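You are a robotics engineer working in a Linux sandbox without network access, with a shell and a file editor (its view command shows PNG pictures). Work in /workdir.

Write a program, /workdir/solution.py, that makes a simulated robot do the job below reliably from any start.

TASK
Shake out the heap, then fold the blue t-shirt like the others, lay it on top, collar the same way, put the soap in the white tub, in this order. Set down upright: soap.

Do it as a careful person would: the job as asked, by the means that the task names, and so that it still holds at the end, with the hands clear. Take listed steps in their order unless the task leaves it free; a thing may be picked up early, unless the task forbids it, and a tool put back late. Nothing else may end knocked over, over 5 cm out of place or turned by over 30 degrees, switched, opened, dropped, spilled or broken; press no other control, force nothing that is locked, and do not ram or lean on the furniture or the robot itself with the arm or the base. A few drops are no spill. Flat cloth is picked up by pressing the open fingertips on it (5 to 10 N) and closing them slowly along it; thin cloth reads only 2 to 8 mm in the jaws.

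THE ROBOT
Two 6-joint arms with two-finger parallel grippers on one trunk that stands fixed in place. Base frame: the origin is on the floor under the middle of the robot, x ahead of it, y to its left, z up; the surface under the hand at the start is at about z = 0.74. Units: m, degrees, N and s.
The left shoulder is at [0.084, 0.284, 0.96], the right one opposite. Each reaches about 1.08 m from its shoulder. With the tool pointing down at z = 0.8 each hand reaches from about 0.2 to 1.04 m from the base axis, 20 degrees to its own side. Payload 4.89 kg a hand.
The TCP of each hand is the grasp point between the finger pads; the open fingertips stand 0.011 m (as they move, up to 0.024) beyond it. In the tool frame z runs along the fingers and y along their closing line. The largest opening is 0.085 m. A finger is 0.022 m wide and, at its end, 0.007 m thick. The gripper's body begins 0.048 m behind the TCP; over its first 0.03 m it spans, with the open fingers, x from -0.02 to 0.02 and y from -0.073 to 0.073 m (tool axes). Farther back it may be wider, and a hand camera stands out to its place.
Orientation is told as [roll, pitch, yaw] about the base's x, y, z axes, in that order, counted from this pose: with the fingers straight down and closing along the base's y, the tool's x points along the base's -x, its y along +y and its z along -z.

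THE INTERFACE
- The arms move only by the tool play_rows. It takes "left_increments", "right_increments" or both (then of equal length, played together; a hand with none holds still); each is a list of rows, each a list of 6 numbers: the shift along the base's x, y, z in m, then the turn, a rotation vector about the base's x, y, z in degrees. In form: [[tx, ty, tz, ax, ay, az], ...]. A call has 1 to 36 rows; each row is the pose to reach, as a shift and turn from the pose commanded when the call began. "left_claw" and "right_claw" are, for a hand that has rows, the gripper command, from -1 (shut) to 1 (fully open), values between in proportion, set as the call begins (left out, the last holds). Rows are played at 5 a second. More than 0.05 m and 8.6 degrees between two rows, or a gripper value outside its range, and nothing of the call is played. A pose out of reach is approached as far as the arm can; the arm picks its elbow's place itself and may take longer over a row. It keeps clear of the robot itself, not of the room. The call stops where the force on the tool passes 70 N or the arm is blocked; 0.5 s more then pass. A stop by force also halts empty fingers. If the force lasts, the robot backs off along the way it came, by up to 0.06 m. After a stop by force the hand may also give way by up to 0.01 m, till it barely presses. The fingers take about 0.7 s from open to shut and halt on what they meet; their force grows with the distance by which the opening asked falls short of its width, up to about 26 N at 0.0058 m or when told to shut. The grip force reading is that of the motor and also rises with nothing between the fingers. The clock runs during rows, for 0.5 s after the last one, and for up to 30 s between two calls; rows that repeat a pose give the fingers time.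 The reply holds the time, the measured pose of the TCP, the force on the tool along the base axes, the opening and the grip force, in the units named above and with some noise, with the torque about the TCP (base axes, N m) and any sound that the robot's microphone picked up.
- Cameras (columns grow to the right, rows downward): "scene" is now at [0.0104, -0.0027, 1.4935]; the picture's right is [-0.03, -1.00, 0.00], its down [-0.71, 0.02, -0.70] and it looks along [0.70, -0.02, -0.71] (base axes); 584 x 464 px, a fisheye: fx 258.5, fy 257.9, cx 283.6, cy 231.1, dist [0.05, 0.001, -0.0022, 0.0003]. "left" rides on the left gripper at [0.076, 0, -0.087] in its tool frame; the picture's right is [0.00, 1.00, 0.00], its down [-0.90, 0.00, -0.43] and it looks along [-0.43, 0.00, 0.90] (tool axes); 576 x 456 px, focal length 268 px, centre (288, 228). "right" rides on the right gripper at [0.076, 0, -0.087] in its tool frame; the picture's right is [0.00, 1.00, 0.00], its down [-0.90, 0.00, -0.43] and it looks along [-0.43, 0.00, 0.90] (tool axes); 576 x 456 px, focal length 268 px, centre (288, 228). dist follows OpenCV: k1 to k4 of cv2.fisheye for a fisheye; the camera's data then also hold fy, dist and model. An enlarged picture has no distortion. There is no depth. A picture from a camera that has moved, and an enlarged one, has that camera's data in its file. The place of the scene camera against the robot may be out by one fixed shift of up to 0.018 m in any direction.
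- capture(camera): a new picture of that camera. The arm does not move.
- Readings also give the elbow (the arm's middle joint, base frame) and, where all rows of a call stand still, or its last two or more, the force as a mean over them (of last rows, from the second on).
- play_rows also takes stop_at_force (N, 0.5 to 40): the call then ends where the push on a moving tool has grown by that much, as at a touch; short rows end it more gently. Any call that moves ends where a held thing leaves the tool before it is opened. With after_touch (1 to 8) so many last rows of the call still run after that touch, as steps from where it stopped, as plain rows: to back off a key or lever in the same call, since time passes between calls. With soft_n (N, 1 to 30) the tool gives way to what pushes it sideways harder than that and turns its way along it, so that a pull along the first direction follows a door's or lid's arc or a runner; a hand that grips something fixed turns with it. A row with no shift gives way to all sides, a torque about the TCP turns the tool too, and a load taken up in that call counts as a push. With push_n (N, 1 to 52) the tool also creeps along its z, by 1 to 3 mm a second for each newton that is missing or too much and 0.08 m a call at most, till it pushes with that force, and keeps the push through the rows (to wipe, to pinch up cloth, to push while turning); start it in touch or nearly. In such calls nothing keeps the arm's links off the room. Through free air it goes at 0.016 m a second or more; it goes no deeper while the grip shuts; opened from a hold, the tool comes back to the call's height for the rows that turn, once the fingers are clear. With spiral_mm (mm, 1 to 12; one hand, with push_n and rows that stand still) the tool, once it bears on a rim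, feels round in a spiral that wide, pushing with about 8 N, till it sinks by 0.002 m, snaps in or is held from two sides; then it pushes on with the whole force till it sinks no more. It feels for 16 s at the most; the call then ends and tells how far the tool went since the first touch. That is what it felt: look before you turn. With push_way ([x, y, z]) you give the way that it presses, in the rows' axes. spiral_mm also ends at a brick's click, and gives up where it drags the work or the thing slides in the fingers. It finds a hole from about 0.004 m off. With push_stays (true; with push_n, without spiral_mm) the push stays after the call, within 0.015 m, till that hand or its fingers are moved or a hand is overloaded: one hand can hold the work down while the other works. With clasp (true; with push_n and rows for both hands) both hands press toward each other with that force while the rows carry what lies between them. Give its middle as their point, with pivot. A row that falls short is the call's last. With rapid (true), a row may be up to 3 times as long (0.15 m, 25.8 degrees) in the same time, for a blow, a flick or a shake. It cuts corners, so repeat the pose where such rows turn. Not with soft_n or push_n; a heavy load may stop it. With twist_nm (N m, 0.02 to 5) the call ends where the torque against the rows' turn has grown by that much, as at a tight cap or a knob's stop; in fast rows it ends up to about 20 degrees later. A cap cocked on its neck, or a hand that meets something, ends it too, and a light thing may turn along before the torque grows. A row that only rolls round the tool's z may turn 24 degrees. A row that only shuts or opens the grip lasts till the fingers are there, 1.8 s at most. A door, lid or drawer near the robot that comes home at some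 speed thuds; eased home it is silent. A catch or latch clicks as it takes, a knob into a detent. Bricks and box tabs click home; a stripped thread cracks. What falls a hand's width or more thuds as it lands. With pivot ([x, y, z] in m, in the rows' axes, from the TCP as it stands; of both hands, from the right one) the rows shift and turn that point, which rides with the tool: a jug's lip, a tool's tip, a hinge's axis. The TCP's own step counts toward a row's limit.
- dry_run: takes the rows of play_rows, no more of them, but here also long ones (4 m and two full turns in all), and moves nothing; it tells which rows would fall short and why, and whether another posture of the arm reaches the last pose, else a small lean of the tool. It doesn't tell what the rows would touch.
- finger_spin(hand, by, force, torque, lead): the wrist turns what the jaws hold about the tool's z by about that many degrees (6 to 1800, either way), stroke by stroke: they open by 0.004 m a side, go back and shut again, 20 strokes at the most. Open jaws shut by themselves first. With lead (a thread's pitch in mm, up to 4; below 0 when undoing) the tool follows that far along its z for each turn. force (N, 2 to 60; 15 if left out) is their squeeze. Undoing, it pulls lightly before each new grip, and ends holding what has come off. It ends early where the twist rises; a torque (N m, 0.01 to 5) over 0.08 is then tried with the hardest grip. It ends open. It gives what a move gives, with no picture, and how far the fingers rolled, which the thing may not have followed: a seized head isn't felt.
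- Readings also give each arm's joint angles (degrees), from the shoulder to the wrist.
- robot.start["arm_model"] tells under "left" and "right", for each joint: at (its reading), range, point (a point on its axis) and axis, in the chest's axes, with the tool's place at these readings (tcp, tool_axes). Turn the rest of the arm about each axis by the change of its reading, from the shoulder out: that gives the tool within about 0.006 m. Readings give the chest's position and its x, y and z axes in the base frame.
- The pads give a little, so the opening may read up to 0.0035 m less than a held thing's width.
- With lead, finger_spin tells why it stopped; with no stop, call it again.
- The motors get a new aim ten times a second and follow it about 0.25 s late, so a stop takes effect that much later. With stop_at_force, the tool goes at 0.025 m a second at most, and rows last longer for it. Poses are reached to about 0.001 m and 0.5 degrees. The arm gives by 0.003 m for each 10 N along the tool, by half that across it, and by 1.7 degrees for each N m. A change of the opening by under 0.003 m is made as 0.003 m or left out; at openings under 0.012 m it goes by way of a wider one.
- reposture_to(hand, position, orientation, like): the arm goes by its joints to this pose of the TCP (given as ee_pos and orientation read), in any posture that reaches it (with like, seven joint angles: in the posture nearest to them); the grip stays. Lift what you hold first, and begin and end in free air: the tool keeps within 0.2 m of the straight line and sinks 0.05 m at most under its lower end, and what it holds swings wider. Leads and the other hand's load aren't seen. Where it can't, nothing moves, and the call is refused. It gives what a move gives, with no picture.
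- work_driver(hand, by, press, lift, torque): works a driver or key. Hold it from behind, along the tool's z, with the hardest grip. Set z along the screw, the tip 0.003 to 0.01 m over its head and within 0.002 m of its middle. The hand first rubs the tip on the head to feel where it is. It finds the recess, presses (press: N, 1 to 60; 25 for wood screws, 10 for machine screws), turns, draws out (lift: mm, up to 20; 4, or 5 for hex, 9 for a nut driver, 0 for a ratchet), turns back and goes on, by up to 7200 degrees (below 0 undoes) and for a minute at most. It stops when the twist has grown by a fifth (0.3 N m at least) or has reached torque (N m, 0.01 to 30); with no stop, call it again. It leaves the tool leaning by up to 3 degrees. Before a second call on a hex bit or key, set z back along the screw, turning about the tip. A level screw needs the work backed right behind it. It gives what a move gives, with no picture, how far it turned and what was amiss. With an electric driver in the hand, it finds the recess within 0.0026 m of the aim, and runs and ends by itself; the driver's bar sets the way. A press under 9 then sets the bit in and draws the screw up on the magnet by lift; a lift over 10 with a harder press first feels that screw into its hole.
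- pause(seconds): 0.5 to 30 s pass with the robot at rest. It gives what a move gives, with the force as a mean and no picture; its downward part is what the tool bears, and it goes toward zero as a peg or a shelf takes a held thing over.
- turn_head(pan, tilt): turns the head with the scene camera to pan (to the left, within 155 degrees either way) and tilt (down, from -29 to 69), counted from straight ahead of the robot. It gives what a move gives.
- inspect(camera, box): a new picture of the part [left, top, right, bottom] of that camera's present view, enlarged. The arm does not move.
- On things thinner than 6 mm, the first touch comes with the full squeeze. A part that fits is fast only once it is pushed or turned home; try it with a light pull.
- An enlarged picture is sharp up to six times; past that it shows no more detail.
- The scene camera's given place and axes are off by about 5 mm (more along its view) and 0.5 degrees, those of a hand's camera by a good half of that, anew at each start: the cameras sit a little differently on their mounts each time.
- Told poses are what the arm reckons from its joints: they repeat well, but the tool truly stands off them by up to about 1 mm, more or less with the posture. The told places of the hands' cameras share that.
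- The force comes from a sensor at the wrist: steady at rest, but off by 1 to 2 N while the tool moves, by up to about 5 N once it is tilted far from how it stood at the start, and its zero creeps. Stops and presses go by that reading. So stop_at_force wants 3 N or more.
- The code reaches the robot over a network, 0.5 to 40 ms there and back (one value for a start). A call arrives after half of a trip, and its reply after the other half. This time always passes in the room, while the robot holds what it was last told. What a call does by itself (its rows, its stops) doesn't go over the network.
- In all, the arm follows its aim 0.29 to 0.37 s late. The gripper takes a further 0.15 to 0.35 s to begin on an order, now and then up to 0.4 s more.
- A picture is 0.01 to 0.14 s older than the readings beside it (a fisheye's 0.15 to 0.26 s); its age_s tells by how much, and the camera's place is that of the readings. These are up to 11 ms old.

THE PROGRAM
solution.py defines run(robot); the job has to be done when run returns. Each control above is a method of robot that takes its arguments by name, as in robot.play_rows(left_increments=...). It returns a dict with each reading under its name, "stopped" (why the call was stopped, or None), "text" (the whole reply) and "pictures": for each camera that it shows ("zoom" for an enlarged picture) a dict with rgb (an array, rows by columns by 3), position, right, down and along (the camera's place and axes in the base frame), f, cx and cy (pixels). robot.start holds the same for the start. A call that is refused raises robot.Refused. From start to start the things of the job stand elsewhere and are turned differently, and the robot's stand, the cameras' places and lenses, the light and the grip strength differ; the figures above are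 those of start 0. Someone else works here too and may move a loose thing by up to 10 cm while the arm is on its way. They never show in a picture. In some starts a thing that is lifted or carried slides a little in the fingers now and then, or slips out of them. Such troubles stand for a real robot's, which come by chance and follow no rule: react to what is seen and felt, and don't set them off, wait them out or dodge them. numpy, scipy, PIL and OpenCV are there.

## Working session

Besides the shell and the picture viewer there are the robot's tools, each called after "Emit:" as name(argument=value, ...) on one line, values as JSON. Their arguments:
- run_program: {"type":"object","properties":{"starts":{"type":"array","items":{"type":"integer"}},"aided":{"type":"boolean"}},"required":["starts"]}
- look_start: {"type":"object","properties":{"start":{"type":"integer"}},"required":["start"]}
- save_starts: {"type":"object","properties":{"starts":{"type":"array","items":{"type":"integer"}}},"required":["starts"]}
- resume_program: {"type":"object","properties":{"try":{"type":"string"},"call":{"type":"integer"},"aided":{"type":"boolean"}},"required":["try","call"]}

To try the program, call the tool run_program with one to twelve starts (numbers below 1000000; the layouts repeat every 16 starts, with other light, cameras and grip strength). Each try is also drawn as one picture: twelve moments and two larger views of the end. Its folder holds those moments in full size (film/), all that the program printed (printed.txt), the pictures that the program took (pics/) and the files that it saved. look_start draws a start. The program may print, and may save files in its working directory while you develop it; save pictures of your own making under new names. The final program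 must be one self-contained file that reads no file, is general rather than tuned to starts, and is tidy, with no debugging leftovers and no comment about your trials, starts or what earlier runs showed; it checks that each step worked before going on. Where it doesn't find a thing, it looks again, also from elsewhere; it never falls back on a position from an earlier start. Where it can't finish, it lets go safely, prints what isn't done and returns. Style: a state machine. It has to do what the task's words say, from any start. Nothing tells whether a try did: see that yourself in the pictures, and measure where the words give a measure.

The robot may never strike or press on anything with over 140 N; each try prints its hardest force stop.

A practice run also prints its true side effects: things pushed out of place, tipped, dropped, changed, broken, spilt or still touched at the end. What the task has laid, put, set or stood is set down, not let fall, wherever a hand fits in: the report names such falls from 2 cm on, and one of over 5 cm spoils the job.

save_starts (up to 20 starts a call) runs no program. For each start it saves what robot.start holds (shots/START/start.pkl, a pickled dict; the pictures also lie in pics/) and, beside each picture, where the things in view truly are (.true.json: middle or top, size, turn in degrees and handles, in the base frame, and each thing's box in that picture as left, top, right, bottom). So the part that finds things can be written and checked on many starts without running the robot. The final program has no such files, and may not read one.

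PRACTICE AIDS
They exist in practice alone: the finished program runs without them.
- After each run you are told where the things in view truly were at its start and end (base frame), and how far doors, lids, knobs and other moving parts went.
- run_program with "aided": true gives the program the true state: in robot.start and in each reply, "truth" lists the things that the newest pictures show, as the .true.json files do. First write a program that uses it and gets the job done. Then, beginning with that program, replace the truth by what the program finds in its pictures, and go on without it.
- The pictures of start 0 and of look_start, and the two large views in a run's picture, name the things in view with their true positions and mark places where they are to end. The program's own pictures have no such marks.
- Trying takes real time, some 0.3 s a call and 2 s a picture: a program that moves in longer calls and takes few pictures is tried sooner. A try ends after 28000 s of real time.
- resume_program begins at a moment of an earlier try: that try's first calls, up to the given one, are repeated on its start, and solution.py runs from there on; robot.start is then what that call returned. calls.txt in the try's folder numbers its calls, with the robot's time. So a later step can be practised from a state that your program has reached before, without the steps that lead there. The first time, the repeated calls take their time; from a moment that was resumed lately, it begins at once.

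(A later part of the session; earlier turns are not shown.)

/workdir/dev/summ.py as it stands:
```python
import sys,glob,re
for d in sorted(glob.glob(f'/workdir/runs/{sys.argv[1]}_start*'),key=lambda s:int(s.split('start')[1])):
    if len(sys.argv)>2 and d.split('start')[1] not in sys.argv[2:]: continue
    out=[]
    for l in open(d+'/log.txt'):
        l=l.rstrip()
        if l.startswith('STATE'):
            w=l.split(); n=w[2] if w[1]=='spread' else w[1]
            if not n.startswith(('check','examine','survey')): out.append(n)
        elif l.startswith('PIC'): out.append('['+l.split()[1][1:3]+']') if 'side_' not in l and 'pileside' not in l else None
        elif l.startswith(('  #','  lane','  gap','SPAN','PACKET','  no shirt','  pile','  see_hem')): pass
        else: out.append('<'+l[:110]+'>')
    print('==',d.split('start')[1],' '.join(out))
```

Emit:
run_program(starts=[210,211,212,213,214,216,218,219,220,221,222,223])

```text
start 210: the program ran to its end; ended at 295 s after 162 calls; force stops 0; side effects: none; picture: runs/036_start210/film.png
truly, at the start (base frame, m): blue t-shirt middle [0.697, 0.01, 0.775], its own corners (two of the hem, then the upper outer ends) [[0.778, 0.005, 0.742], [0.702, -0.013, 0.741], [0.68, 0.108, 0.741], [0.758, -0.063, 0.743]], the middle of its top edge [0.606, 0.063, 0.741], 17% lying open; soap middle [0.881, 0.311, 0.772], turned -59.0 degrees; wash tub top [0.641, -0.374, 0.744], turned -101.0 degrees; folded red t-shirt middle [0.632, 0.371, 0.775], turned -84.0 degrees; folded white t-shirt middle [0.642, 0.378, 0.754], turned -86.0 degrees; t-shirt tray middle [0.636, 0.372, 0.746], turned -85.0 degrees; white tub middle [0.641, -0.374, 0.777], turned -101.0 degrees; small dish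 middle [0.881, 0.311, 0.745], turned -54.0 degrees
truly, at the end (base frame, m): blue t-shirt middle [0.622, 0.37, 0.8], its own corners (two of the hem, then the upper outer ends) [[0.737, 0.427, 0.788], [0.733, 0.328, 0.799], [0.625, 0.275, 0.809], [0.575, 0.429, 0.795]], the middle of its top edge [0.746, 0.378, 0.788], 27% lying open; soap middle [0.643, -0.388, 0.772], turned -60.0 degrees; wash tub top [0.641, -0.376, 0.744], turned -101.0 degrees; green shorts middle [0.627, 0.867, 0.777], its own corners (two of the hem, then the upper outer ends) [[0.575, 0.876, 0.745], [0.58, 0.759, 0.745], [0.688, 0.744, 0.747], [0.715, 0.894, 0.747]], the middle of its top edge [0.643, 0.789, 0.745], 18% lying open

start 211: the program ran to its end; ended at 546 s after 287 calls; force stops 0; side effects: none; picture: runs/036_start211/film.png
truly, at the start (base frame, m): blue t-shirt middle [0.747, 0.11, 0.775], its own corners (two of the hem, then the upper outer ends) [[0.828, 0.106, 0.742], [0.752, 0.087, 0.741], [0.73, 0.208, 0.741], [0.808, 0.037, 0.743]], the middle of its top edge [0.656, 0.163, 0.741], 17% lying open; soap middle [0.932, 0.432, 0.772], turned 0.0 degrees; wash tub top [0.748, -0.309, 0.744], turned -84.0 degrees; white tub middle [0.748, -0.309, 0.777], turned -84.0 degrees
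truly, at the end (base frame, m): blue t-shirt middle [0.677, 0.525, 0.798], its own corners (two of the hem, then the upper outer ends) [[0.803, 0.574, 0.798], [0.768, 0.466, 0.791], [0.685, 0.446, 0.796], [0.663, 0.619, 0.801]], the middle of its top edge [0.794, 0.531, 0.791], 27% lying open; soap middle [0.745, -0.318, 0.772], turned 0.0 degrees; wash tub top [0.749, -0.309, 0.744], turned -84.0 degrees

start 212: the program ran to its end; ended at 458 s after 237 calls; force stops 0; side effects: none; picture: runs/036_start212/film.png
truly, at the start (base frame, m): blue t-shirt middle [0.747, 0.01, 0.775], its own corners (two of the hem, then the upper outer ends) [[0.828, 0.005, 0.742], [0.752, -0.013, 0.741], [0.73, 0.108, 0.741], [0.808, -0.063, 0.743]], the middle of its top edge [0.656, 0.063, 0.741], 17% lying open; soap middle [0.943, 0.281, 0.772], turned 53.0 degrees; wash tub top [0.706, -0.36, 0.744], turned -68.0 degrees; white tub middle [0.706, -0.36, 0.777], turned -68.0 degrees; folded red t-shirt middle [0.677, 0.43, 0.775], turned -83.0 degrees; folded white t-shirt middle [0.687, 0.438, 0.754], turned -85.0 degrees; t-shirt tray middle [0.681, 0.431, 0.746], turned -84.0 degrees; small dish middle [0.943, 0.281, 0.745], turned 58.0 degrees
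truly, at the end (base frame, m): blue t-shirt middle [0.668, 0.427, 0.798], its own corners (two of the hem, then the upper outer ends) [[0.774, 0.497, 0.791], [0.786, 0.379, 0.792], [0.69, 0.339, 0.796], [0.624, 0.52, 0.802]], the middle of its top edge [0.791, 0.437, 0.79], 28% lying open; soap middle [0.713, -0.36, 0.772], turned 53.0 degrees; wash tub top [0.706, -0.36, 0.744], turned -68.0 degrees

start 213: the program ran to its end; ended at 335 s after 171 calls; force stops 0; side effects: none; picture: runs/036_start213/film.png
truly, at the start (base frame, m): blue t-shirt middle [0.715, -0.02, 0.775], its own corners (two of the hem, then the upper outer ends) [[0.634, -0.015, 0.742], [0.71, 0.003, 0.741], [0.732, -0.118, 0.741], [0.654, 0.053, 0.743]], the middle of its top edge [0.806, -0.073, 0.741], 17% lying open; soap middle [0.887, 0.316, 0.772], turned 84.0 degrees; wash tub top [0.636, -0.45, 0.744], turned -80.0 degrees; folded red t-shirt middle [0.628, 0.388, 0.775], turned -80.0 degrees; folded white t-shirt middle [0.638, 0.398, 0.754], turned -82.0 degrees; t-shirt tray middle [0.632, 0.389, 0.746], turned -81.0 degrees; small dish middle [0.887, 0.316, 0.745], turned 89.0 degrees; white tub middle [0.636, -0.45, 0.777], turned -80.0 degrees
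truly, at the end (base frame, m): blue t-shirt middle [0.618, 0.388, 0.798], its own corners (two of the hem, then the upper outer ends) [[0.729, 0.457, 0.795], [0.732, 0.341, 0.799], [0.619, 0.299, 0.795], [0.606, 0.473, 0.795]], the middle of its top edge [0.737, 0.415, 0.796], 28% lying open; soap middle [0.636, -0.454, 0.772], turned 86.0 degrees; wash tub top [0.636, -0.45, 0.744], turned -80.0 degrees; green shorts middle [0.627, 0.817, 0.777], its own corners (two of the hem, then the upper outer ends) [[0.575, 0.826, 0.745], [0.58, 0.709, 0.745], [0.688, 0.694, 0.747], [0.715, 0.844, 0.747]], the middle of its top edge [0.643, 0.739, 0.745], 18% lying open; red tub middle [0.626, 0.808, 0.777], turned -90.0 degrees

start 214: the program ran to its end; ended at 698 s after 326 calls; force stops 0; side effects: none; picture: runs/036_start214/film.png
truly, at the start (base frame, m): blue t-shirt middle [0.647, 0.11, 0.775], its own corners (two of the hem, then the upper outer ends) [[0.728, 0.105, 0.742], [0.652, 0.087, 0.741], [0.63, 0.208, 0.741], [0.708, 0.037, 0.743]], the middle of its top edge [0.556, 0.163, 0.741], 17% lying open; soap middle [0.813, 0.352, 0.772], turned 90.0 degrees; wash tub top [0.571, -0.243, 0.744], turned -73.0 degrees; white tub middle [0.571, -0.243, 0.777], turned -73.0 degrees; folded red t-shirt middle [0.576, 0.508, 0.775], turned -83.0 degrees; folded white t-shirt middle [0.586, 0.516, 0.754], turned -85.0 degrees; t-shirt tray middle [0.58, 0.509, 0.746], turned -84.0 degrees; small dish middle [0.813, 0.352, 0.745], turned 95.0 degrees
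truly, at the end (base frame, m): blue t-shirt middle [0.655, 0.09, 0.746], its own corners (two of the hem, then the upper outer ends) [[0.918, 0.152, 0.753], [0.892, -0.042, 0.757], [0.502, -0.083, 0.742], [0.534, 0.168, 0.753]], the middle of its top edge [0.435, 0.125, 0.742], 70% lying open; soap middle [0.813, 0.352, 0.772], turned 90.0 degrees; wash tub top [0.571, -0.243, 0.744], turned -73.0 degrees; folded red t-shirt middle [0.576, 0.508, 0.775], turned -83.0 degrees

start 216: the program ran to its end; ended at 309 s after 163 calls; force stops 0; side effects: none; picture: runs/036_start216/film.png
truly, at the start (base frame, m): blue t-shirt middle [0.597, 0.01, 0.775], its own corners (two of the hem, then the upper outer ends) [[0.678, 0.005, 0.742], [0.602, -0.013, 0.741], [0.58, 0.108, 0.741], [0.658, -0.063, 0.743]], the middle of its top edge [0.506, 0.063, 0.741], 17% lying open; soap middle [0.788, 0.378, 0.772], turned 100.0 degrees; wash tub top [0.539, -0.346, 0.744], turned -88.0 degrees; folded red t-shirt middle [0.528, 0.426, 0.775], turned -97.0 degrees; white tub middle [0.539, -0.346, 0.777], turned -88.0 degrees; folded white t-shirt middle [0.534, 0.421, 0.754], turned -98.0 degrees; t-shirt tray middle [0.532, 0.426, 0.746], turned -98.0 degrees; small dish middle [0.788, 0.378, 0.745], turned 105.0 degrees
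truly, at the end (base frame, m): blue t-shirt middle [0.519, 0.422, 0.798], its own corners (two of the hem, then the upper outer ends) [[0.644, 0.452, 0.79], [0.626, 0.365, 0.797], [0.47, 0.321, 0.798], [0.516, 0.477, 0.794]], the middle of its top edge [0.638, 0.404, 0.796], 27% lying open; soap middle [0.539, -0.353, 0.772], turned 99.0 degrees; wash tub top [0.539, -0.346, 0.744], turned -88.0 degrees; green shorts middle [0.527, 0.867, 0.777], its own corners (two of the hem, then the upper outer ends) [[0.475, 0.876, 0.745], [0.48, 0.759, 0.745], [0.588, 0.744, 0.747], [0.615, 0.894, 0.747]], the middle of its top edge [0.543, 0.789, 0.745], 18% lying open; red tub middle [0.526, 0.858, 0.777], turned -90.0 degrees

start 218: the program ran to its end; ended at 647 s after 334 calls; force stops 0; side effects: none; picture: runs/036_start218/film.png
truly, at the start (base frame, m): blue t-shirt middle [0.665, 0.13, 0.775], its own corners (two of the hem, then the upper outer ends) [[0.584, 0.135, 0.742], [0.66, 0.153, 0.741], [0.682, 0.032, 0.741], [0.604, 0.203, 0.743]], the middle of its top edge [0.756, 0.077, 0.741], 17% lying open; soap middle [0.817, 0.35, 0.772], turned -65.0 degrees; wash tub top [0.58, -0.301, 0.744], turned -97.0 degrees; folded red t-shirt middle [0.573, 0.512, 0.775], turned -87.0 degrees; folded white t-shirt middle [0.583, 0.516, 0.754], turned -88.0 degrees; t-shirt tray middle [0.577, 0.513, 0.746], turned -87.0 degrees; white tub middle [0.58, -0.301, 0.777], turned -97.0 degrees; small dish middle [0.817, 0.35, 0.745], turned -60.0 degrees
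truly, at the end (base frame, m): blue t-shirt middle [0.648, 0.082, 0.745], its own corners (two of the hem, then the upper outer ends) [[0.884, 0.222, 0.762], [0.897, -0.079, 0.743], [0.492, -0.129, 0.747], [0.519, 0.29, 0.742]], the middle of its top edge [0.43, 0.088, 0.742], 89% lying open; soap middle [0.817, 0.35, 0.772], turned -65.0 degrees; wash tub top [0.58, -0.301, 0.744], turned -97.0 degrees; folded red t-shirt middle [0.573, 0.512, 0.775], turned -87.0 degrees

start 219: the program ran to its end; ended at 356 s after 187 calls; force stops 0; side effects: none; picture: runs/036_start219/film.png
truly, at the start (base frame, m): blue t-shirt middle [0.615, 0.18, 0.775], its own corners (two of the hem, then the upper outer ends) [[0.534, 0.185, 0.742], [0.61, 0.203, 0.741], [0.632, 0.082, 0.741], [0.554, 0.253, 0.743]], the middle of its top edge [0.706, 0.127, 0.741], 17% lying open; soap middle [0.781, 0.559, 0.772], turned 149.0 degrees; wash tub top [0.541, -0.208, 0.744], turned -74.0 degrees; white tub middle [0.541, -0.208, 0.777], turned -74.0 degrees; folded red t-shirt middle [0.535, 0.6, 0.775], turned -91.0 degrees; folded white t-shirt middle [0.542, 0.601, 0.754], turned -93.0 degrees; t-shirt tray middle [0.54, 0.601, 0.746], turned -92.0 degrees; small dish middle [0.781, 0.559, 0.745], turned 154.0 degrees
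truly, at the end (base frame, m): blue t-shirt middle [0.528, 0.605, 0.798], its own corners (two of the hem, then the upper outer ends) [[0.65, 0.633, 0.793], [0.643, 0.524, 0.799], [0.516, 0.549, 0.79], [0.521, 0.688, 0.795]], the middle of its top edge [0.646, 0.592, 0.793], 29% lying open; soap middle [0.538, -0.211, 0.772], turned 149.0 degrees; wash tub top [0.541, -0.208, 0.744], turned -74.0 degrees; folded red t-shirt middle [0.535, 0.6, 0.775], turned -91.0 degrees; folded white t-shirt middle [0.542, 0.601, 0.754], turned -93.0 degrees; t-shirt tray middle [0.54, 0.601, 0.746], turned -92.0 degrees

start 220: the program ran to its end; ended at 370 s after 195 calls; force stops 0; side effects: none; picture: runs/036_start220/film.png
truly, at the start (base frame, m): blue t-shirt middle [0.765, 0.13, 0.775], its own corners (two of the hem, then the upper outer ends) [[0.684, 0.135, 0.742], [0.76, 0.153, 0.741], [0.782, 0.032, 0.741], [0.704, 0.203, 0.743]], the middle of its top edge [0.856, 0.077, 0.741], 17% lying open; soap middle [0.901, 0.401, 0.772], turned 85.0 degrees; wash tub top [0.731, -0.302, 0.744], turned -83.0 degrees; white tub middle [0.731, -0.302, 0.777], turned -83.0 degrees; folded red t-shirt middle [0.672, 0.564, 0.775], turned -84.0 degrees
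truly, at the end (base frame, m): blue t-shirt middle [0.666, 0.556, 0.797], its own corners (two of the hem, then the upper outer ends) [[0.743, 0.621, 0.796], [0.78, 0.511, 0.791], [0.696, 0.489, 0.794], [0.636, 0.65, 0.803]], the middle of its top edge [0.781, 0.583, 0.791], 26% lying open; soap middle [0.727, -0.311, 0.772], turned 87.0 degrees; wash tub top [0.731, -0.302, 0.744], turned -83.0 degrees

start 221: the program ran to its end; ended at 335 s after 177 calls; force stops 0; side effects: none; picture: runs/036_start221/film.png
truly, at the start (base frame, m): blue t-shirt middle [0.697, 0.06, 0.775], its own corners (two of the hem, then the upper outer ends) [[0.778, 0.055, 0.742], [0.702, 0.037, 0.741], [0.68, 0.158, 0.741], [0.758, -0.013, 0.743]], the middle of its top edge [0.606, 0.113, 0.741], 17% lying open; soap middle [0.879, 0.326, 0.772], turned 162.0 degrees; wash tub top [0.658, -0.354, 0.744], turned -84.0 degrees; white tub middle [0.658, -0.354, 0.777], turned -84.0 degrees; folded red t-shirt middle [0.615, 0.46, 0.775], turned -90.0 degrees; folded white t-shirt middle [0.621, 0.462, 0.754], turned -91.0 degrees; t-shirt tray middle [0.619, 0.461, 0.746], turned -90.0 degrees
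truly, at the end (base frame, m): blue t-shirt middle [0.602, 0.457, 0.8], its own corners (two of the hem, then the upper outer ends) [[0.724, 0.504, 0.8], [0.716, 0.407, 0.799], [0.569, 0.399, 0.794], [0.582, 0.462, 0.79]], the middle of its top edge [0.716, 0.444, 0.796], 28% lying open; soap middle [0.659, -0.357, 0.772], turned 162.0 degrees; wash tub top [0.658, -0.354, 0.744], turned -84.0 degrees

start 222: the program ran to its end; ended at 366 s after 210 calls; force stops 0; side effects: none; picture: runs/036_start222/film.png
truly, at the start (base frame, m): blue t-shirt middle [0.765, 0.03, 0.775], its own corners (two of the hem, then the upper outer ends) [[0.684, 0.035, 0.742], [0.76, 0.053, 0.741], [0.782, -0.068, 0.741], [0.704, 0.103, 0.743]], the middle of its top edge [0.856, -0.023, 0.741], 17% lying open; soap middle [0.932, 0.332, 0.772], turned -156.0 degrees; wash tub top [0.68, -0.344, 0.744], turned -73.0 degrees; white tub middle [0.68, -0.344, 0.777], turned -73.0 degrees; folded red t-shirt middle [0.666, 0.455, 0.775], turned -93.0 degrees
truly, at the end (base frame, m): blue t-shirt middle [0.655, 0.455, 0.798], its own corners (two of the hem, then the upper outer ends) [[0.776, 0.505, 0.789], [0.781, 0.378, 0.797], [0.639, 0.354, 0.797], [0.63, 0.509, 0.794]], the middle of its top edge [0.771, 0.453, 0.79], 28% lying open; soap middle [0.681, -0.346, 0.772], turned -159.0 degrees; wash tub top [0.68, -0.344, 0.744], turned -73.0 degrees

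start 223: the program ran to its end; ended at 333 s after 175 calls; force stops 0; side effects: none; picture: runs/036_start223/film.png
truly, at the start (base frame, m): blue t-shirt middle [0.747, 0.01, 0.775], its own corners (two of the hem, then the upper outer ends) [[0.828, 0.005, 0.742], [0.752, -0.013, 0.741], [0.73, 0.108, 0.741], [0.808, -0.063, 0.743]], the middle of its top edge [0.656, 0.063, 0.741], 17% lying open; soap middle [0.926, 0.257, 0.772], turned 105.0 degrees; wash tub top [0.689, -0.361, 0.744], turned -88.0 degrees; white tub middle [0.689, -0.361, 0.777], turned -88.0 degrees; folded red t-shirt middle [0.681, 0.444, 0.775], turned -95.0 degrees; folded white t-shirt middle [0.688, 0.441, 0.754], turned -97.0 degrees; t-shirt tray middle [0.685, 0.445, 0.746], turned -96.0 degrees; small dish middle [0.926, 0.257, 0.745], turned 110.0 degrees
truly, at the end (base frame, m): blue t-shirt middle [0.672, 0.449, 0.798], its own corners (two of the hem, then the upper outer ends) [[0.811, 0.517, 0.788], [0.777, 0.391, 0.79], [0.629, 0.359, 0.805], [0.667, 0.516, 0.798]], the middle of its top edge [0.788, 0.428, 0.79], 28% lying open; soap middle [0.686, -0.361, 0.772], turned 106.0 degrees; wash tub top [0.689, -0.361, 0.744], turned -88.0 degrees
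```

```bash
cd /workdir; R=$(ls runs | tail -1 | cut -c1-3); echo $R; python3 dev/summ.py $R
```

```text
036
== 210 [01] draw [02] draw [03] open [04] shoulders [05] hem [06] smooth [07] fold_side [08] fold_side [09] fold_half [10] stack [11] move_soap move_soap <END real 2191>
== 211 [01] draw [02] open [03] open [04] hem [05] smooth [06] fold_side [07] fold_side [08] fold_half [09] stack [10] <The shirt does not lie neatly on the pile: sticking out> retrieve [12] open [13] side [14] shoulders [15] hem [16] smooth [17] fold_side [18] fold_side [19] fold_half [20] stack [21] move_soap move_soap <END real 3911>
== 212 [01] draw [02] draw [03] open [04] shoulders [05] hem [06] smooth [07] shoulders [08] hem [09] shoulders [10] hem [11] smooth [12] fold_side [13] fold_side [14] fold_half [15] stack [16] move_soap move_soap move_soap <END real 3137>
== 213 [01] draw [02] open [03] open [04] open [05] shoulders [06] hem [07] fold_side [08] fold_side [09] fold_half [10] stack [11] move_soap move_soap <END real 2793>
== 214 [01] draw [02] open [03] open [04] side [05] shoulders <spread: a move ended early: stopped in row 5 (right hand): the held thing left the tool; the commanded pose is> [06] open [07] draw [08] open [09] side [10] shoulders [11] hem [12] shoulders [13] hem [14] shoulders [15] hem [16] shoulders [17] hem [18] shoulders [19] hem [20] draw [21] open [22] open [23] shoulders [24] hem [25] smooth [26] fold_side <Not done: fold the shirt, lay it on the pile, put the soap in the tub> <END real 4895>
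== 216 [01] draw [02] open [03] open [04] side [05] shoulders [06] hem [07] smooth [08] fold_side [09] fold_side [10] fold_half [11] stack [12] move_soap <END real 2702>
== 218 [01] draw [02] open [03] shoulders [04] hem [05] smooth [06] fold_side [07] fold_side [08] fold_half [09] stack [10] <The shirt does not lie neatly on the pile: sticking out> retrieve [12] open [13] open [14] shoulders [15] hem [16] smooth [17] fold_side [18] fold_side [19] fold_half [20] stack [21] <The shirt does not lie neatly on the pile: size, collar off the edge> retrieve [23] open [24] open [25] shoulders [26] side [27] hem [28] smooth <Not done: shake out the heap, fold the shirt, lay it on the pile, put the soap in the tub> <END real 4863>
== 219 [01] draw [02] open [03] open [04] open [05] draw [06] open [07] shoulders [08] hem [09] smooth [10] fold_side [11] fold_side [12] fold_half [13] stack [14] move_soap <END real 3118>
== 220 [01] draw [02] open [03] open <spread: a move ended early: stopped in row 4 (left hand): the held thing left the tool; the commanded pose is > [04] open [05] draw [06] open [07] shoulders [08] hem [09] fold_side [10] fold_side [11] fold_half [12] stack [13] move_soap move_soap <END real 3012>
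== 221 [01] draw [02] open [03] open [04] open [05] side [06] hem [07] smooth [08] fold_side [09] fold_side [10] fold_half [11] stack [12] move_soap move_soap <END real 2600>
== 222 [01] draw [02] open [03] open [04] open [05] shoulders [06] hem [07] smooth [08] fold_side [09] fold_side [10] fold_half [11] stack [12] move_soap move_soap <move_soap: the soap is no longer where it was> move_soap <move_soap: the soap is no longer where it was> move_soap <move_soap: the soap is no longer where it was> move_soap <move_soap: the soap is no longer where it was> move_soap <move_soap: the soap is no longer where it was> move_soap <END real 2749>
== 223 [01] draw [02] draw [03] shoulders [04] open [05] shoulders [06] hem [07] smooth [08] fold_side [09] fold_side [10] fold_half [11] stack [12] move_soap move_soap <END real 2481>
```

```bash
cd /workdir; ls runs | tail -15; wc -l dev/parts/*.py; python3 dev/summ.py 036 | head -150
```

```text
031_start63
032_start60
035_start60
036_start210
036_start211
036_start212
036_start213
036_start214
036_start216
036_start218
036_start219
036_start220
036_start221
036_start222
036_start223
  170 dev/parts/10_geometry.py
  158 dev/parts/20_body.py
  198 dev/parts/30_sight.py
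  167 dev/parts/40_shirt.py
  188 dev/parts/50_work.py
  224 dev/parts/60_job.py
  184 dev/parts/70_fold.py
   95 dev/parts/80_soap.py
    2 dev/parts/90_run.py
 1386 total
== 210 [01] draw [02] draw [03] open [04] shoulders [05] hem [06] smooth [07] fold_side [08] fold_side [09] fold_half [10] stack [11] move_soap move_soap <END real 2191>
== 211 [01] draw [02] open [03] open [04] hem [05] smooth [06] fold_side [07] fold_side [08] fold_half [09] stack [10] <The shirt does not lie neatly on the pile: sticking out> retrieve [12] open [13] side [14] shoulders [15] hem [16] smooth [17] fold_side [18] fold_side [19] fold_half [20] stack [21] move_soap move_soap <END real 3911>
== 212 [01] draw [02] draw [03] open [04] shoulders [05] hem [06] smooth [07] shoulders [08] hem [09] shoulders [10] hem [11] smooth [12] fold_side [13] fold_side [14] fold_half [15] stack [16] move_soap move_soap move_soap <END real 3137>
== 213 [01] draw [02] open [03] open [04] open [05] shoulders [06] hem [07] fold_side [08] fold_side [09] fold_half [10] stack [11] move_soap move_soap <END real 2793>
== 214 [01] draw [02] open [03] open [04] side [05] shoulders <spread: a move ended early: stopped in row 5 (right hand): the held thing left the tool; the commanded pose is> [06] open [07] draw [08] open [09] side [10] shoulders [11] hem [12] shoulders [13] hem [14] shoulders [15] hem [16] shoulders [17] hem [18] shoulders [19] hem [20] draw [21] open [22] open [23] shoulders [24] hem [25] smooth [26] fold_side <Not done: fold the shirt, lay it on the pile, put the soap in the tub> <END real 4895>
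== 216 [01] draw [02] open [03] open [04] side [05] shoulders [06] hem [07] smooth [08] fold_side [09] fold_side [10] fold_half [11] stack [12] move_soap <END real 2702>
== 218 [01] draw [02] open [03] shoulders [04] hem [05] smooth [06] fold_side [07] fold_side [08] fold_half [09] stack [10] <The shirt does not lie neatly on the pile: sticking out> retrieve [12] open [13] open [14] shoulders [15] hem [16] smooth [17] fold_side [18] fold_side [19] fold_half [20] stack [21] <The shirt does not lie neatly on the pile: size, collar off the edge> retrieve [23] open [24] open [25] shoulders [26] side [27] hem [28] smooth <Not done: shake out the heap, fold the shirt, lay it on the pile, put the soap in the tub> <END real 4863>
== 219 [01] draw [02] open [03] open [04] open [05] draw [06] open [07] shoulders [08] hem [09] smooth [10] fold_side [11] fold_side [12] fold_half [13] stack [14] move_soap <END real 3118>
== 220 [01] draw [02] open [03] open <spread: a move ended early: stopped in row 4 (left hand): the held thing left the tool; the commanded pose is > [04] open [05] draw [06] open [07] shoulders [08] hem [09] fold_side [10] fold_side [11] fold_half [12] stack [13] move_soap move_soap <END real 3012>
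== 221 [01] draw [02] open [03] open [04] open [05] side [06] hem [07] smooth [08] fold_side [09] fold_side [10] fold_half [11] stack [12] move_soap move_soap <END real 2600>
== 222 [01] draw [02] open [03] open [04] open [05] shoulders [06] hem [07] smooth [08] fold_side [09] fold_side [10] fold_half [11] stack [12] move_soap move_soap <move_soap: the soap is no longer where it was> move_soap <move_soap: the soap is no longer where it was> move_soap <move_soap: the soap is no longer where it was> move_soap <move_soap: the soap is no longer where it was> move_soap <move_soap: the soap is no longer where it was> move_soap <END real 2749>
== 223 [01] draw [02] draw [03] shoulders [04] open [05] shoulders [06] hem [07] smooth [08] fold_side [09] fold_side [10] fold_half [11] stack [12] move_soap move_soap <END real 2481>
```

```bash
cd /workdir; cat dev/parts/10_geometry.py dev/parts/20_body.py
```

```text
"""Shake out the blue t-shirt, fold it, lay it on the pile and put the soap in the white tub.

Places are in the base frame (m, degrees); a height is counted from the table top.
A hand's pose is [x, y, height, yaw, lean x, lean y]: where its shut fingertips are,
its turn about the fingers, and how far and which way the fingers point off plumb.
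"""
from contextlib import suppress
from dataclasses import dataclass, replace
from functools import cache, partial
from itertools import product, takewhile

import cv2
import numpy as np
from scipy.ndimage import gaussian_filter1d, map_coordinates, maximum_filter1d
from scipy.optimize import least_squares

HANDS = ("left", "right")
SIDE = {"left": 1, "right": -1}
OTHER = {"left": "right", "right": "left"}
TABLE_Z = 0.74
TABLE_DEPTH = 0.7
TABLE_PLAN = ((0.75, 0.05), (0.45, 0.8))      # middle and half size of the area that the table can stand in
UP = np.array([0.0, 0.0, 1.0])
AHEAD = np.array([1.0, 0.0])

TIP = 0.024                                   # shut fingertips beyond the TCP
WIDE = 0.085                                  # largest opening
EMPTY = 0.0009                                # shut jaws that read less hold nothing
OUTWARD_YAW = {"left": -90, "right": 90}      # jaws closing along x, camera outward
MIDDLE_YAW = {"left": -16, "right": 35}       # middle of the wrist's range
ARM_GAP = 0.04                                # least room planned between the two arms
CLEAR = 0.11                                  # height at which fingertips pass over everything

SHIRT_LENGTH, HEM_WIDTH, NECK_WIDTH, SHIRT_AREA = 0.488, 0.315, 0.11, 0.181
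COLLAR_LINE = ((0, 0.02, 0.04, 0.055, 0.07, 0.15),          # offset from the neck's middle
               (0.013, 0.012, 0.007, 0, 0.012, 0.043))      # how far the outline lies below the collar's tips
SUN_DEPTH = 0.143                             # from the collar's tips to the middle of the print


class Trouble(Exception):
    """A step did not go as planned."""


# ---------------------------------------------------------------- geometry

def length(v):
    return np.linalg.norm(v, axis=-1)


def unit(v):
    v = np.asarray(v, float)
    return v / (length(v)[..., None] + 1e-12)


def perp(v):
    """The vector turned a quarter turn to the left."""
    return np.stack([-v[..., 1], v[..., 0]], -1)


def heading(degrees):
    return np.stack([np.cos(np.radians(degrees)), np.sin(np.radians(degrees))], -1)


def angle_of(v):
    return np.degrees(np.arctan2(v[..., 1], v[..., 0]))


def wrap(degrees, period=360):
    return (degrees + period / 2) % period - period / 2


def turn_to_level(left, right):
    """The turn that brings two places level with each other, the first on the left."""
    return wrap(90 - angle_of(left - right))


def at(xy, height):
    return np.array([xy[0], xy[1], TABLE_Z + height])


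def spin(x, y, z):
    """The matrix of a rotation vector in degrees."""
    return cv2.Rodrigues(np.radians([x, y, z], dtype=float))[0]


def spin_vector(matrix):
    return np.degrees(cv2.Rodrigues(matrix)[0].ravel())


def pose(xy, height, yaw, lean=(0, 0)):
    return np.array([xy[0], xy[1], height, yaw, lean[0], lean[1]], float)


def raised(p, height):
    return pose(p, height, p[3], p[4:])


def shifted(p, by, rise=0.0):
    return pose(p[:2] + by, p[2] + rise, p[3], p[4:])


def backed(p, by):
    """The pose drawn back along the fingers."""
    back = by * rotation(p)[:, 2]
    return shifted(p, back[:2], back[2])


def arc(start, goal, height, end, lean):
    """Poses that turn pinched cloth over onto the goal; the fingers end pointing back at the crease."""
    step = goal - start[:2]
    return [pose(start[:2] + step * (t + np.sin(np.pi * t / 2) ** 2) / 2, height * np.sin(np.pi * t) + end * t,
                 start[3], (1 - t) * start[4:] - t * lean * unit(step)) for t in np.linspace(0, 1, 7)[1:]]


def rotation(p):
    return spin(p[5], -p[4], 0) @ spin(0, 0, p[3])


def tool(p):
    """The TCP and the rotation of a pose."""
    turn = rotation(p)
    return at(p, p[2]) + TIP * turn[:, 2], turn


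def hand_points(p, opening):
    """Outermost points of the fingers, the gripper, its camera and the wrist, as x, y, height."""
    slabs = [(-0.011, 0.011, opening / 2 + 0.007, 0.013 * (opening / WIDE) ** 2.3),
             (-0.018, 0.018, opening / 4 + 0.045, 0.055),
             (-0.02, 0.02, 0.073, 0.075),
             (-0.1, 0.04, 0.028, 0.095),
             (-0.1, 0.04, 0.04, 0.135),
             (-0.055, 0.055, 0.055, 0.21)]
    points = [(x, y, z) for back, front, half, z in slabs for x in (back, front) for y in np.linspace(-half, half, 5)]
    return p[:3] + np.array(points) @ rotation(p).T


@dataclass
class Box:
    """An upright box on the table; its length runs along its yaw."""
    size: tuple
    foot: float = 0.0
    centre: np.ndarray = None
    yaw: float = 0.0

    @property
    def top(self):
        return self.foot + self.size[2]

    @property
    def axes(self):
        return heading(np.array([self.yaw, self.yaw + 90]))

    def corners(self):
        signs = np.array([(1, 1), (-1, 1), (-1, -1), (1, -1)])
        return self.centre + signs * self.size[:2] / 2 @ self.axes

    def distance(self, points):
        """How far each of the points (x, y, height) is outside; below zero inside."""
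        flat = np.abs((points[:, :2] - self.centre) @ self.axes.T) - np.array(self.size[:2]) / 2
        out = np.c_[flat, points[:, 2] - self.top]
        return length(np.maximum(out, 0)) + np.minimum(out.max(1), 0)


TRAY = Box((0.30, 0.26, 0.012))
PILE = Box((0.24, 0.21, 0.015), foot=0.03)
TUB = Box((0.30, 0.23, 0.075))
DISH = Box((0.12, 0.07, 0.004))
SOAP = Box((0.09, 0.03, 0.056), foot=0.004)


# ---------------------------------------------------------------- the robot

class Arm:
    """Reach and outline of one arm, from the robot's own model."""

    def __init__(self, model, chest):
        joints = np.array(model["point"]) + chest
        axis = unit(model["axis"][1])
        fingers = np.array(model["tool_axes"][2])
        hand = np.array(model["tcp"]) + chest - joints[5]
        self.base = joints[0]
        self.upper, self.fore = (length(v - (v @ axis) * axis)
                                 for v in (joints[3] - joints[1], joints[4] - joints[3]))
        self.offset = (joints[5] - joints[0]) @ axis
        self.hand = hand @ fingers
        self.link = length(hand - self.hand * fingers)

    def wrist(self, p):
        """The forearm's end, the two wrist bends and the TCP, seen from the shoulder."""
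        tcp, turn = tool(p)
        x, y, z = turn[:, 2]
        outer = tcp + self.hand * turn[:, 2] - self.base
        pan = np.arctan2(outer[1], outer[0]) - np.arcsin(np.clip(self.offset / np.hypot(*outer[:2]), -1, 1))
        s, c = np.sin(pan), np.cos(pan)
        inner = outer - self.link * unit([c * z, s * z, -c * x - s * y])
        normal = np.array([-s, c, 0])
        return inner - (inner @ normal) * normal, inner, outer, tcp - self.base

    def slack(self, p):
        """How much reach is left at this pose."""
        return self.upper + self.fore - length(self.wrist(p)[0])

    def nearest(self, y):
        """The least x at which the hand can work at table height without the arm meeting the body."""
        return max(0.27, self.base[0] + np.sqrt(max(0.0, 0.31 ** 2 - (y - self.base[1]) ** 2)))

    def fit(self, p):
        """The same fingertip place, with the fingers leaning outward as far as the reach asks."""
        step = np.r_[0, 0, 0, 0, 2 * unit(p[:2] - self.base[:2])]
        slack = self.slack(p)
        while slack < 0.01 and length(p[4:]) < 62:
            better = self.slack(p + step)
            if better <= slack:
                break
            p, slack = p + step, better
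        return p

    def balls(self, p):
        """Balls that together fill the links and the hand, as x, y, z, radius."""
        fore, inner, outer, tcp = self.wrist(p)
        way, aside, turn = unit(fore), unit(inner - fore), rotation(p)
        span = min(length(fore), self.upper + self.fore - 1e-4)
        along = (self.upper ** 2 - self.fore ** 2 + span ** 2) / (2 * span)
        elbow = along * way + np.sqrt(self.upper ** 2 - along ** 2) * unit(UP - way * way[2])
        links = [(0.137 * aside, elbow + 0.137 * aside, 0.062), (elbow + 0.18 * aside, elbow, 0.058),
                 (elbow, fore, 0.041), (fore, inner, 0.04), (inner + 0.04 * unit(inner - outer), outer, 0.04),
                 (outer + 0.04 * turn[:, 2], tcp, 0.035), (tcp + turn @ (0, -0.06, 0.08), tcp + turn @ (0, 0.06, 0.08), 0.015),
                 (tcp + turn @ (-0.09, 0, 0.11), tcp + turn @ (0, 0, 0.11), 0.012)]
        return np.concatenate([np.linspace([*a + self.base, r], [*b + self.base, r], 2 + int(length(b - a) / 0.04))
                               for a, b, r in links])


def room_between(a, b):
    return (length(a[:, None, :3] - b[:, :3]) - a[:, None, 3] - b[:, 3]).min()


class Body:
    """Moves the hands through poses and takes pictures."""

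    def __init__(self, robot):
        self.robot = robot
        self.now = dict(robot.start)
        chest = np.array(robot.start["chest position"])
        self.arms = {h: Arm(robot.start["arm_model"][h], chest) for h in HANDS}

    def call(self, name, **arguments):
        try:
            reply = getattr(self.robot, name)(**arguments)
        except self.robot.Refused as refusal:
            raise Trouble(f"{name} was refused: {refusal}") from None
        self.now.update(reply)
        return reply

    def opening(self, hand):
        return self.now[hand + "_opening"]

    def pose(self, hand):
        roll, pitch, yaw = self.now[hand + "_orientation"]
        turn = spin(0, 0, yaw) @ spin(0, pitch, 0) @ spin(roll, 0, 0)
        fingers = -turn[:, 2]
        lean = unit(fingers[:2]) * np.degrees(np.arccos(np.clip(-fingers[2], -1, 1)))
        yaw = angle_of((spin(-lean[1], lean[0], 0) @ turn)[:2, 0])
        tip = self.now[hand + "_ee_pos"] + TIP * fingers
        return pose(tip, tip[2] - TABLE_Z, MIDDLE_YAW[hand] + wrap(yaw - MIDDLE_YAW[hand]), lean)

    def gap(self, poses):
        """The room between the arms; a hand without a pose stays where it is."""
        return room_between(*(self.arms[h].balls(poses[h] if h in poses else self.pose(h)) for h in HANDS))

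    def rows(self, paths, speed):
        """The poses of the hands, five a second, through the waypoints of their paths."""
        def between(a, b, pace):
            step = b - a
            far = (length(step[:, :3]) + TIP * np.radians(length(step[:, 4:]))).max()
            count = max(far / (0.199 * pace), length(step[:, 3:]).max() / (33 * max(pace, 0.25)), 0.5)
            return np.linspace(a, b, int(np.ceil(count)) + 1)[1:]

        count = max(map(len, paths.values()))
        keys = np.stack([[self.pose(h), *path, *path[-1:] * (count - len(path))] for h, path in paths.items()], 1)
        rows = [keys[0]]
        for a, b, pace in zip(keys, keys[1:], np.broadcast_to(speed, count)):
            for row in between(a, b, pace):
                fitted = np.array([self.arms[h].fit(p) for h, p in zip(paths, row)])
                rows.extend(between(rows[-1], fitted, 0.25 if pace <= 0.25 else 0.75))
        return np.array(rows)

    def move(self, paths, speed=0.25, opening=None, rest=0, **options):
        """Plays the hands' paths together. Returns whether the touch that was asked for ended them."""
        rows = self.rows(paths, speed)
        rows = np.concatenate([rows, *[rows[-1:]] * rest])
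        if np.max(speed) > 0.25:
            options["rapid"] = True
        for first in range(0, len(rows) - 1, 36):
            arguments = dict(options)
            for k, hand in enumerate(paths):
                origin, turn = tool(rows[first, k])
                arguments[hand + "_increments"] = [np.r_[p - origin, spin_vector(r @ turn.T)].tolist()
                                                   for p, r in map(tool, rows[first + 1:first + 37, k])]
                if first == 0 and opening is not None:
                    arguments[hand + "_claw"] = 2 * opening / WIDE - 1
            reply = self.call("play_rows", **arguments)
            if reply["stopped"] and "stop_at_force" in options and "arm" not in reply["stopped"]:
                return True
            if reply["stopped"] or any("out of reach" in key for key in reply):
                raise Trouble(f"a move ended early: {reply['stopped'] or 'out of reach'}")
        return False

    def stay(self, hands, rows=1, opening=None, **options):
        """Holds the hands in place, to work the jaws or to press."""
        for hand in hands:
            options[hand + "_increments"] = [[0.0] * 6] * rows
            if opening is not None:
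                options[hand + "_claw"] = 2 * opening / WIDE - 1
        self.call("play_rows", **options)

    def capture(self, camera):
        return self.call("capture", camera=camera)["pictures"][camera]

    def enlarge(self, camera, picture, centre, half):
        """A close picture of the stretch of table around a place, framed in a plain one."""
        corners = [at(centre + np.multiply(half, signs), h) for signs in product((-1, 1), repeat=2) for h in (0, 0.06)]
        pixels = project(picture, np.array(corners))
        limit = np.array(picture["rgb"].shape[1::-1])
        low = np.clip(pixels.min(0), 0, limit - 40)
        high = np.clip(pixels.max(0), low + 40, limit)
        return self.call("inspect", camera=camera, box=[int(v) for v in (*low, *high)])["pictures"]["zoom"]
```

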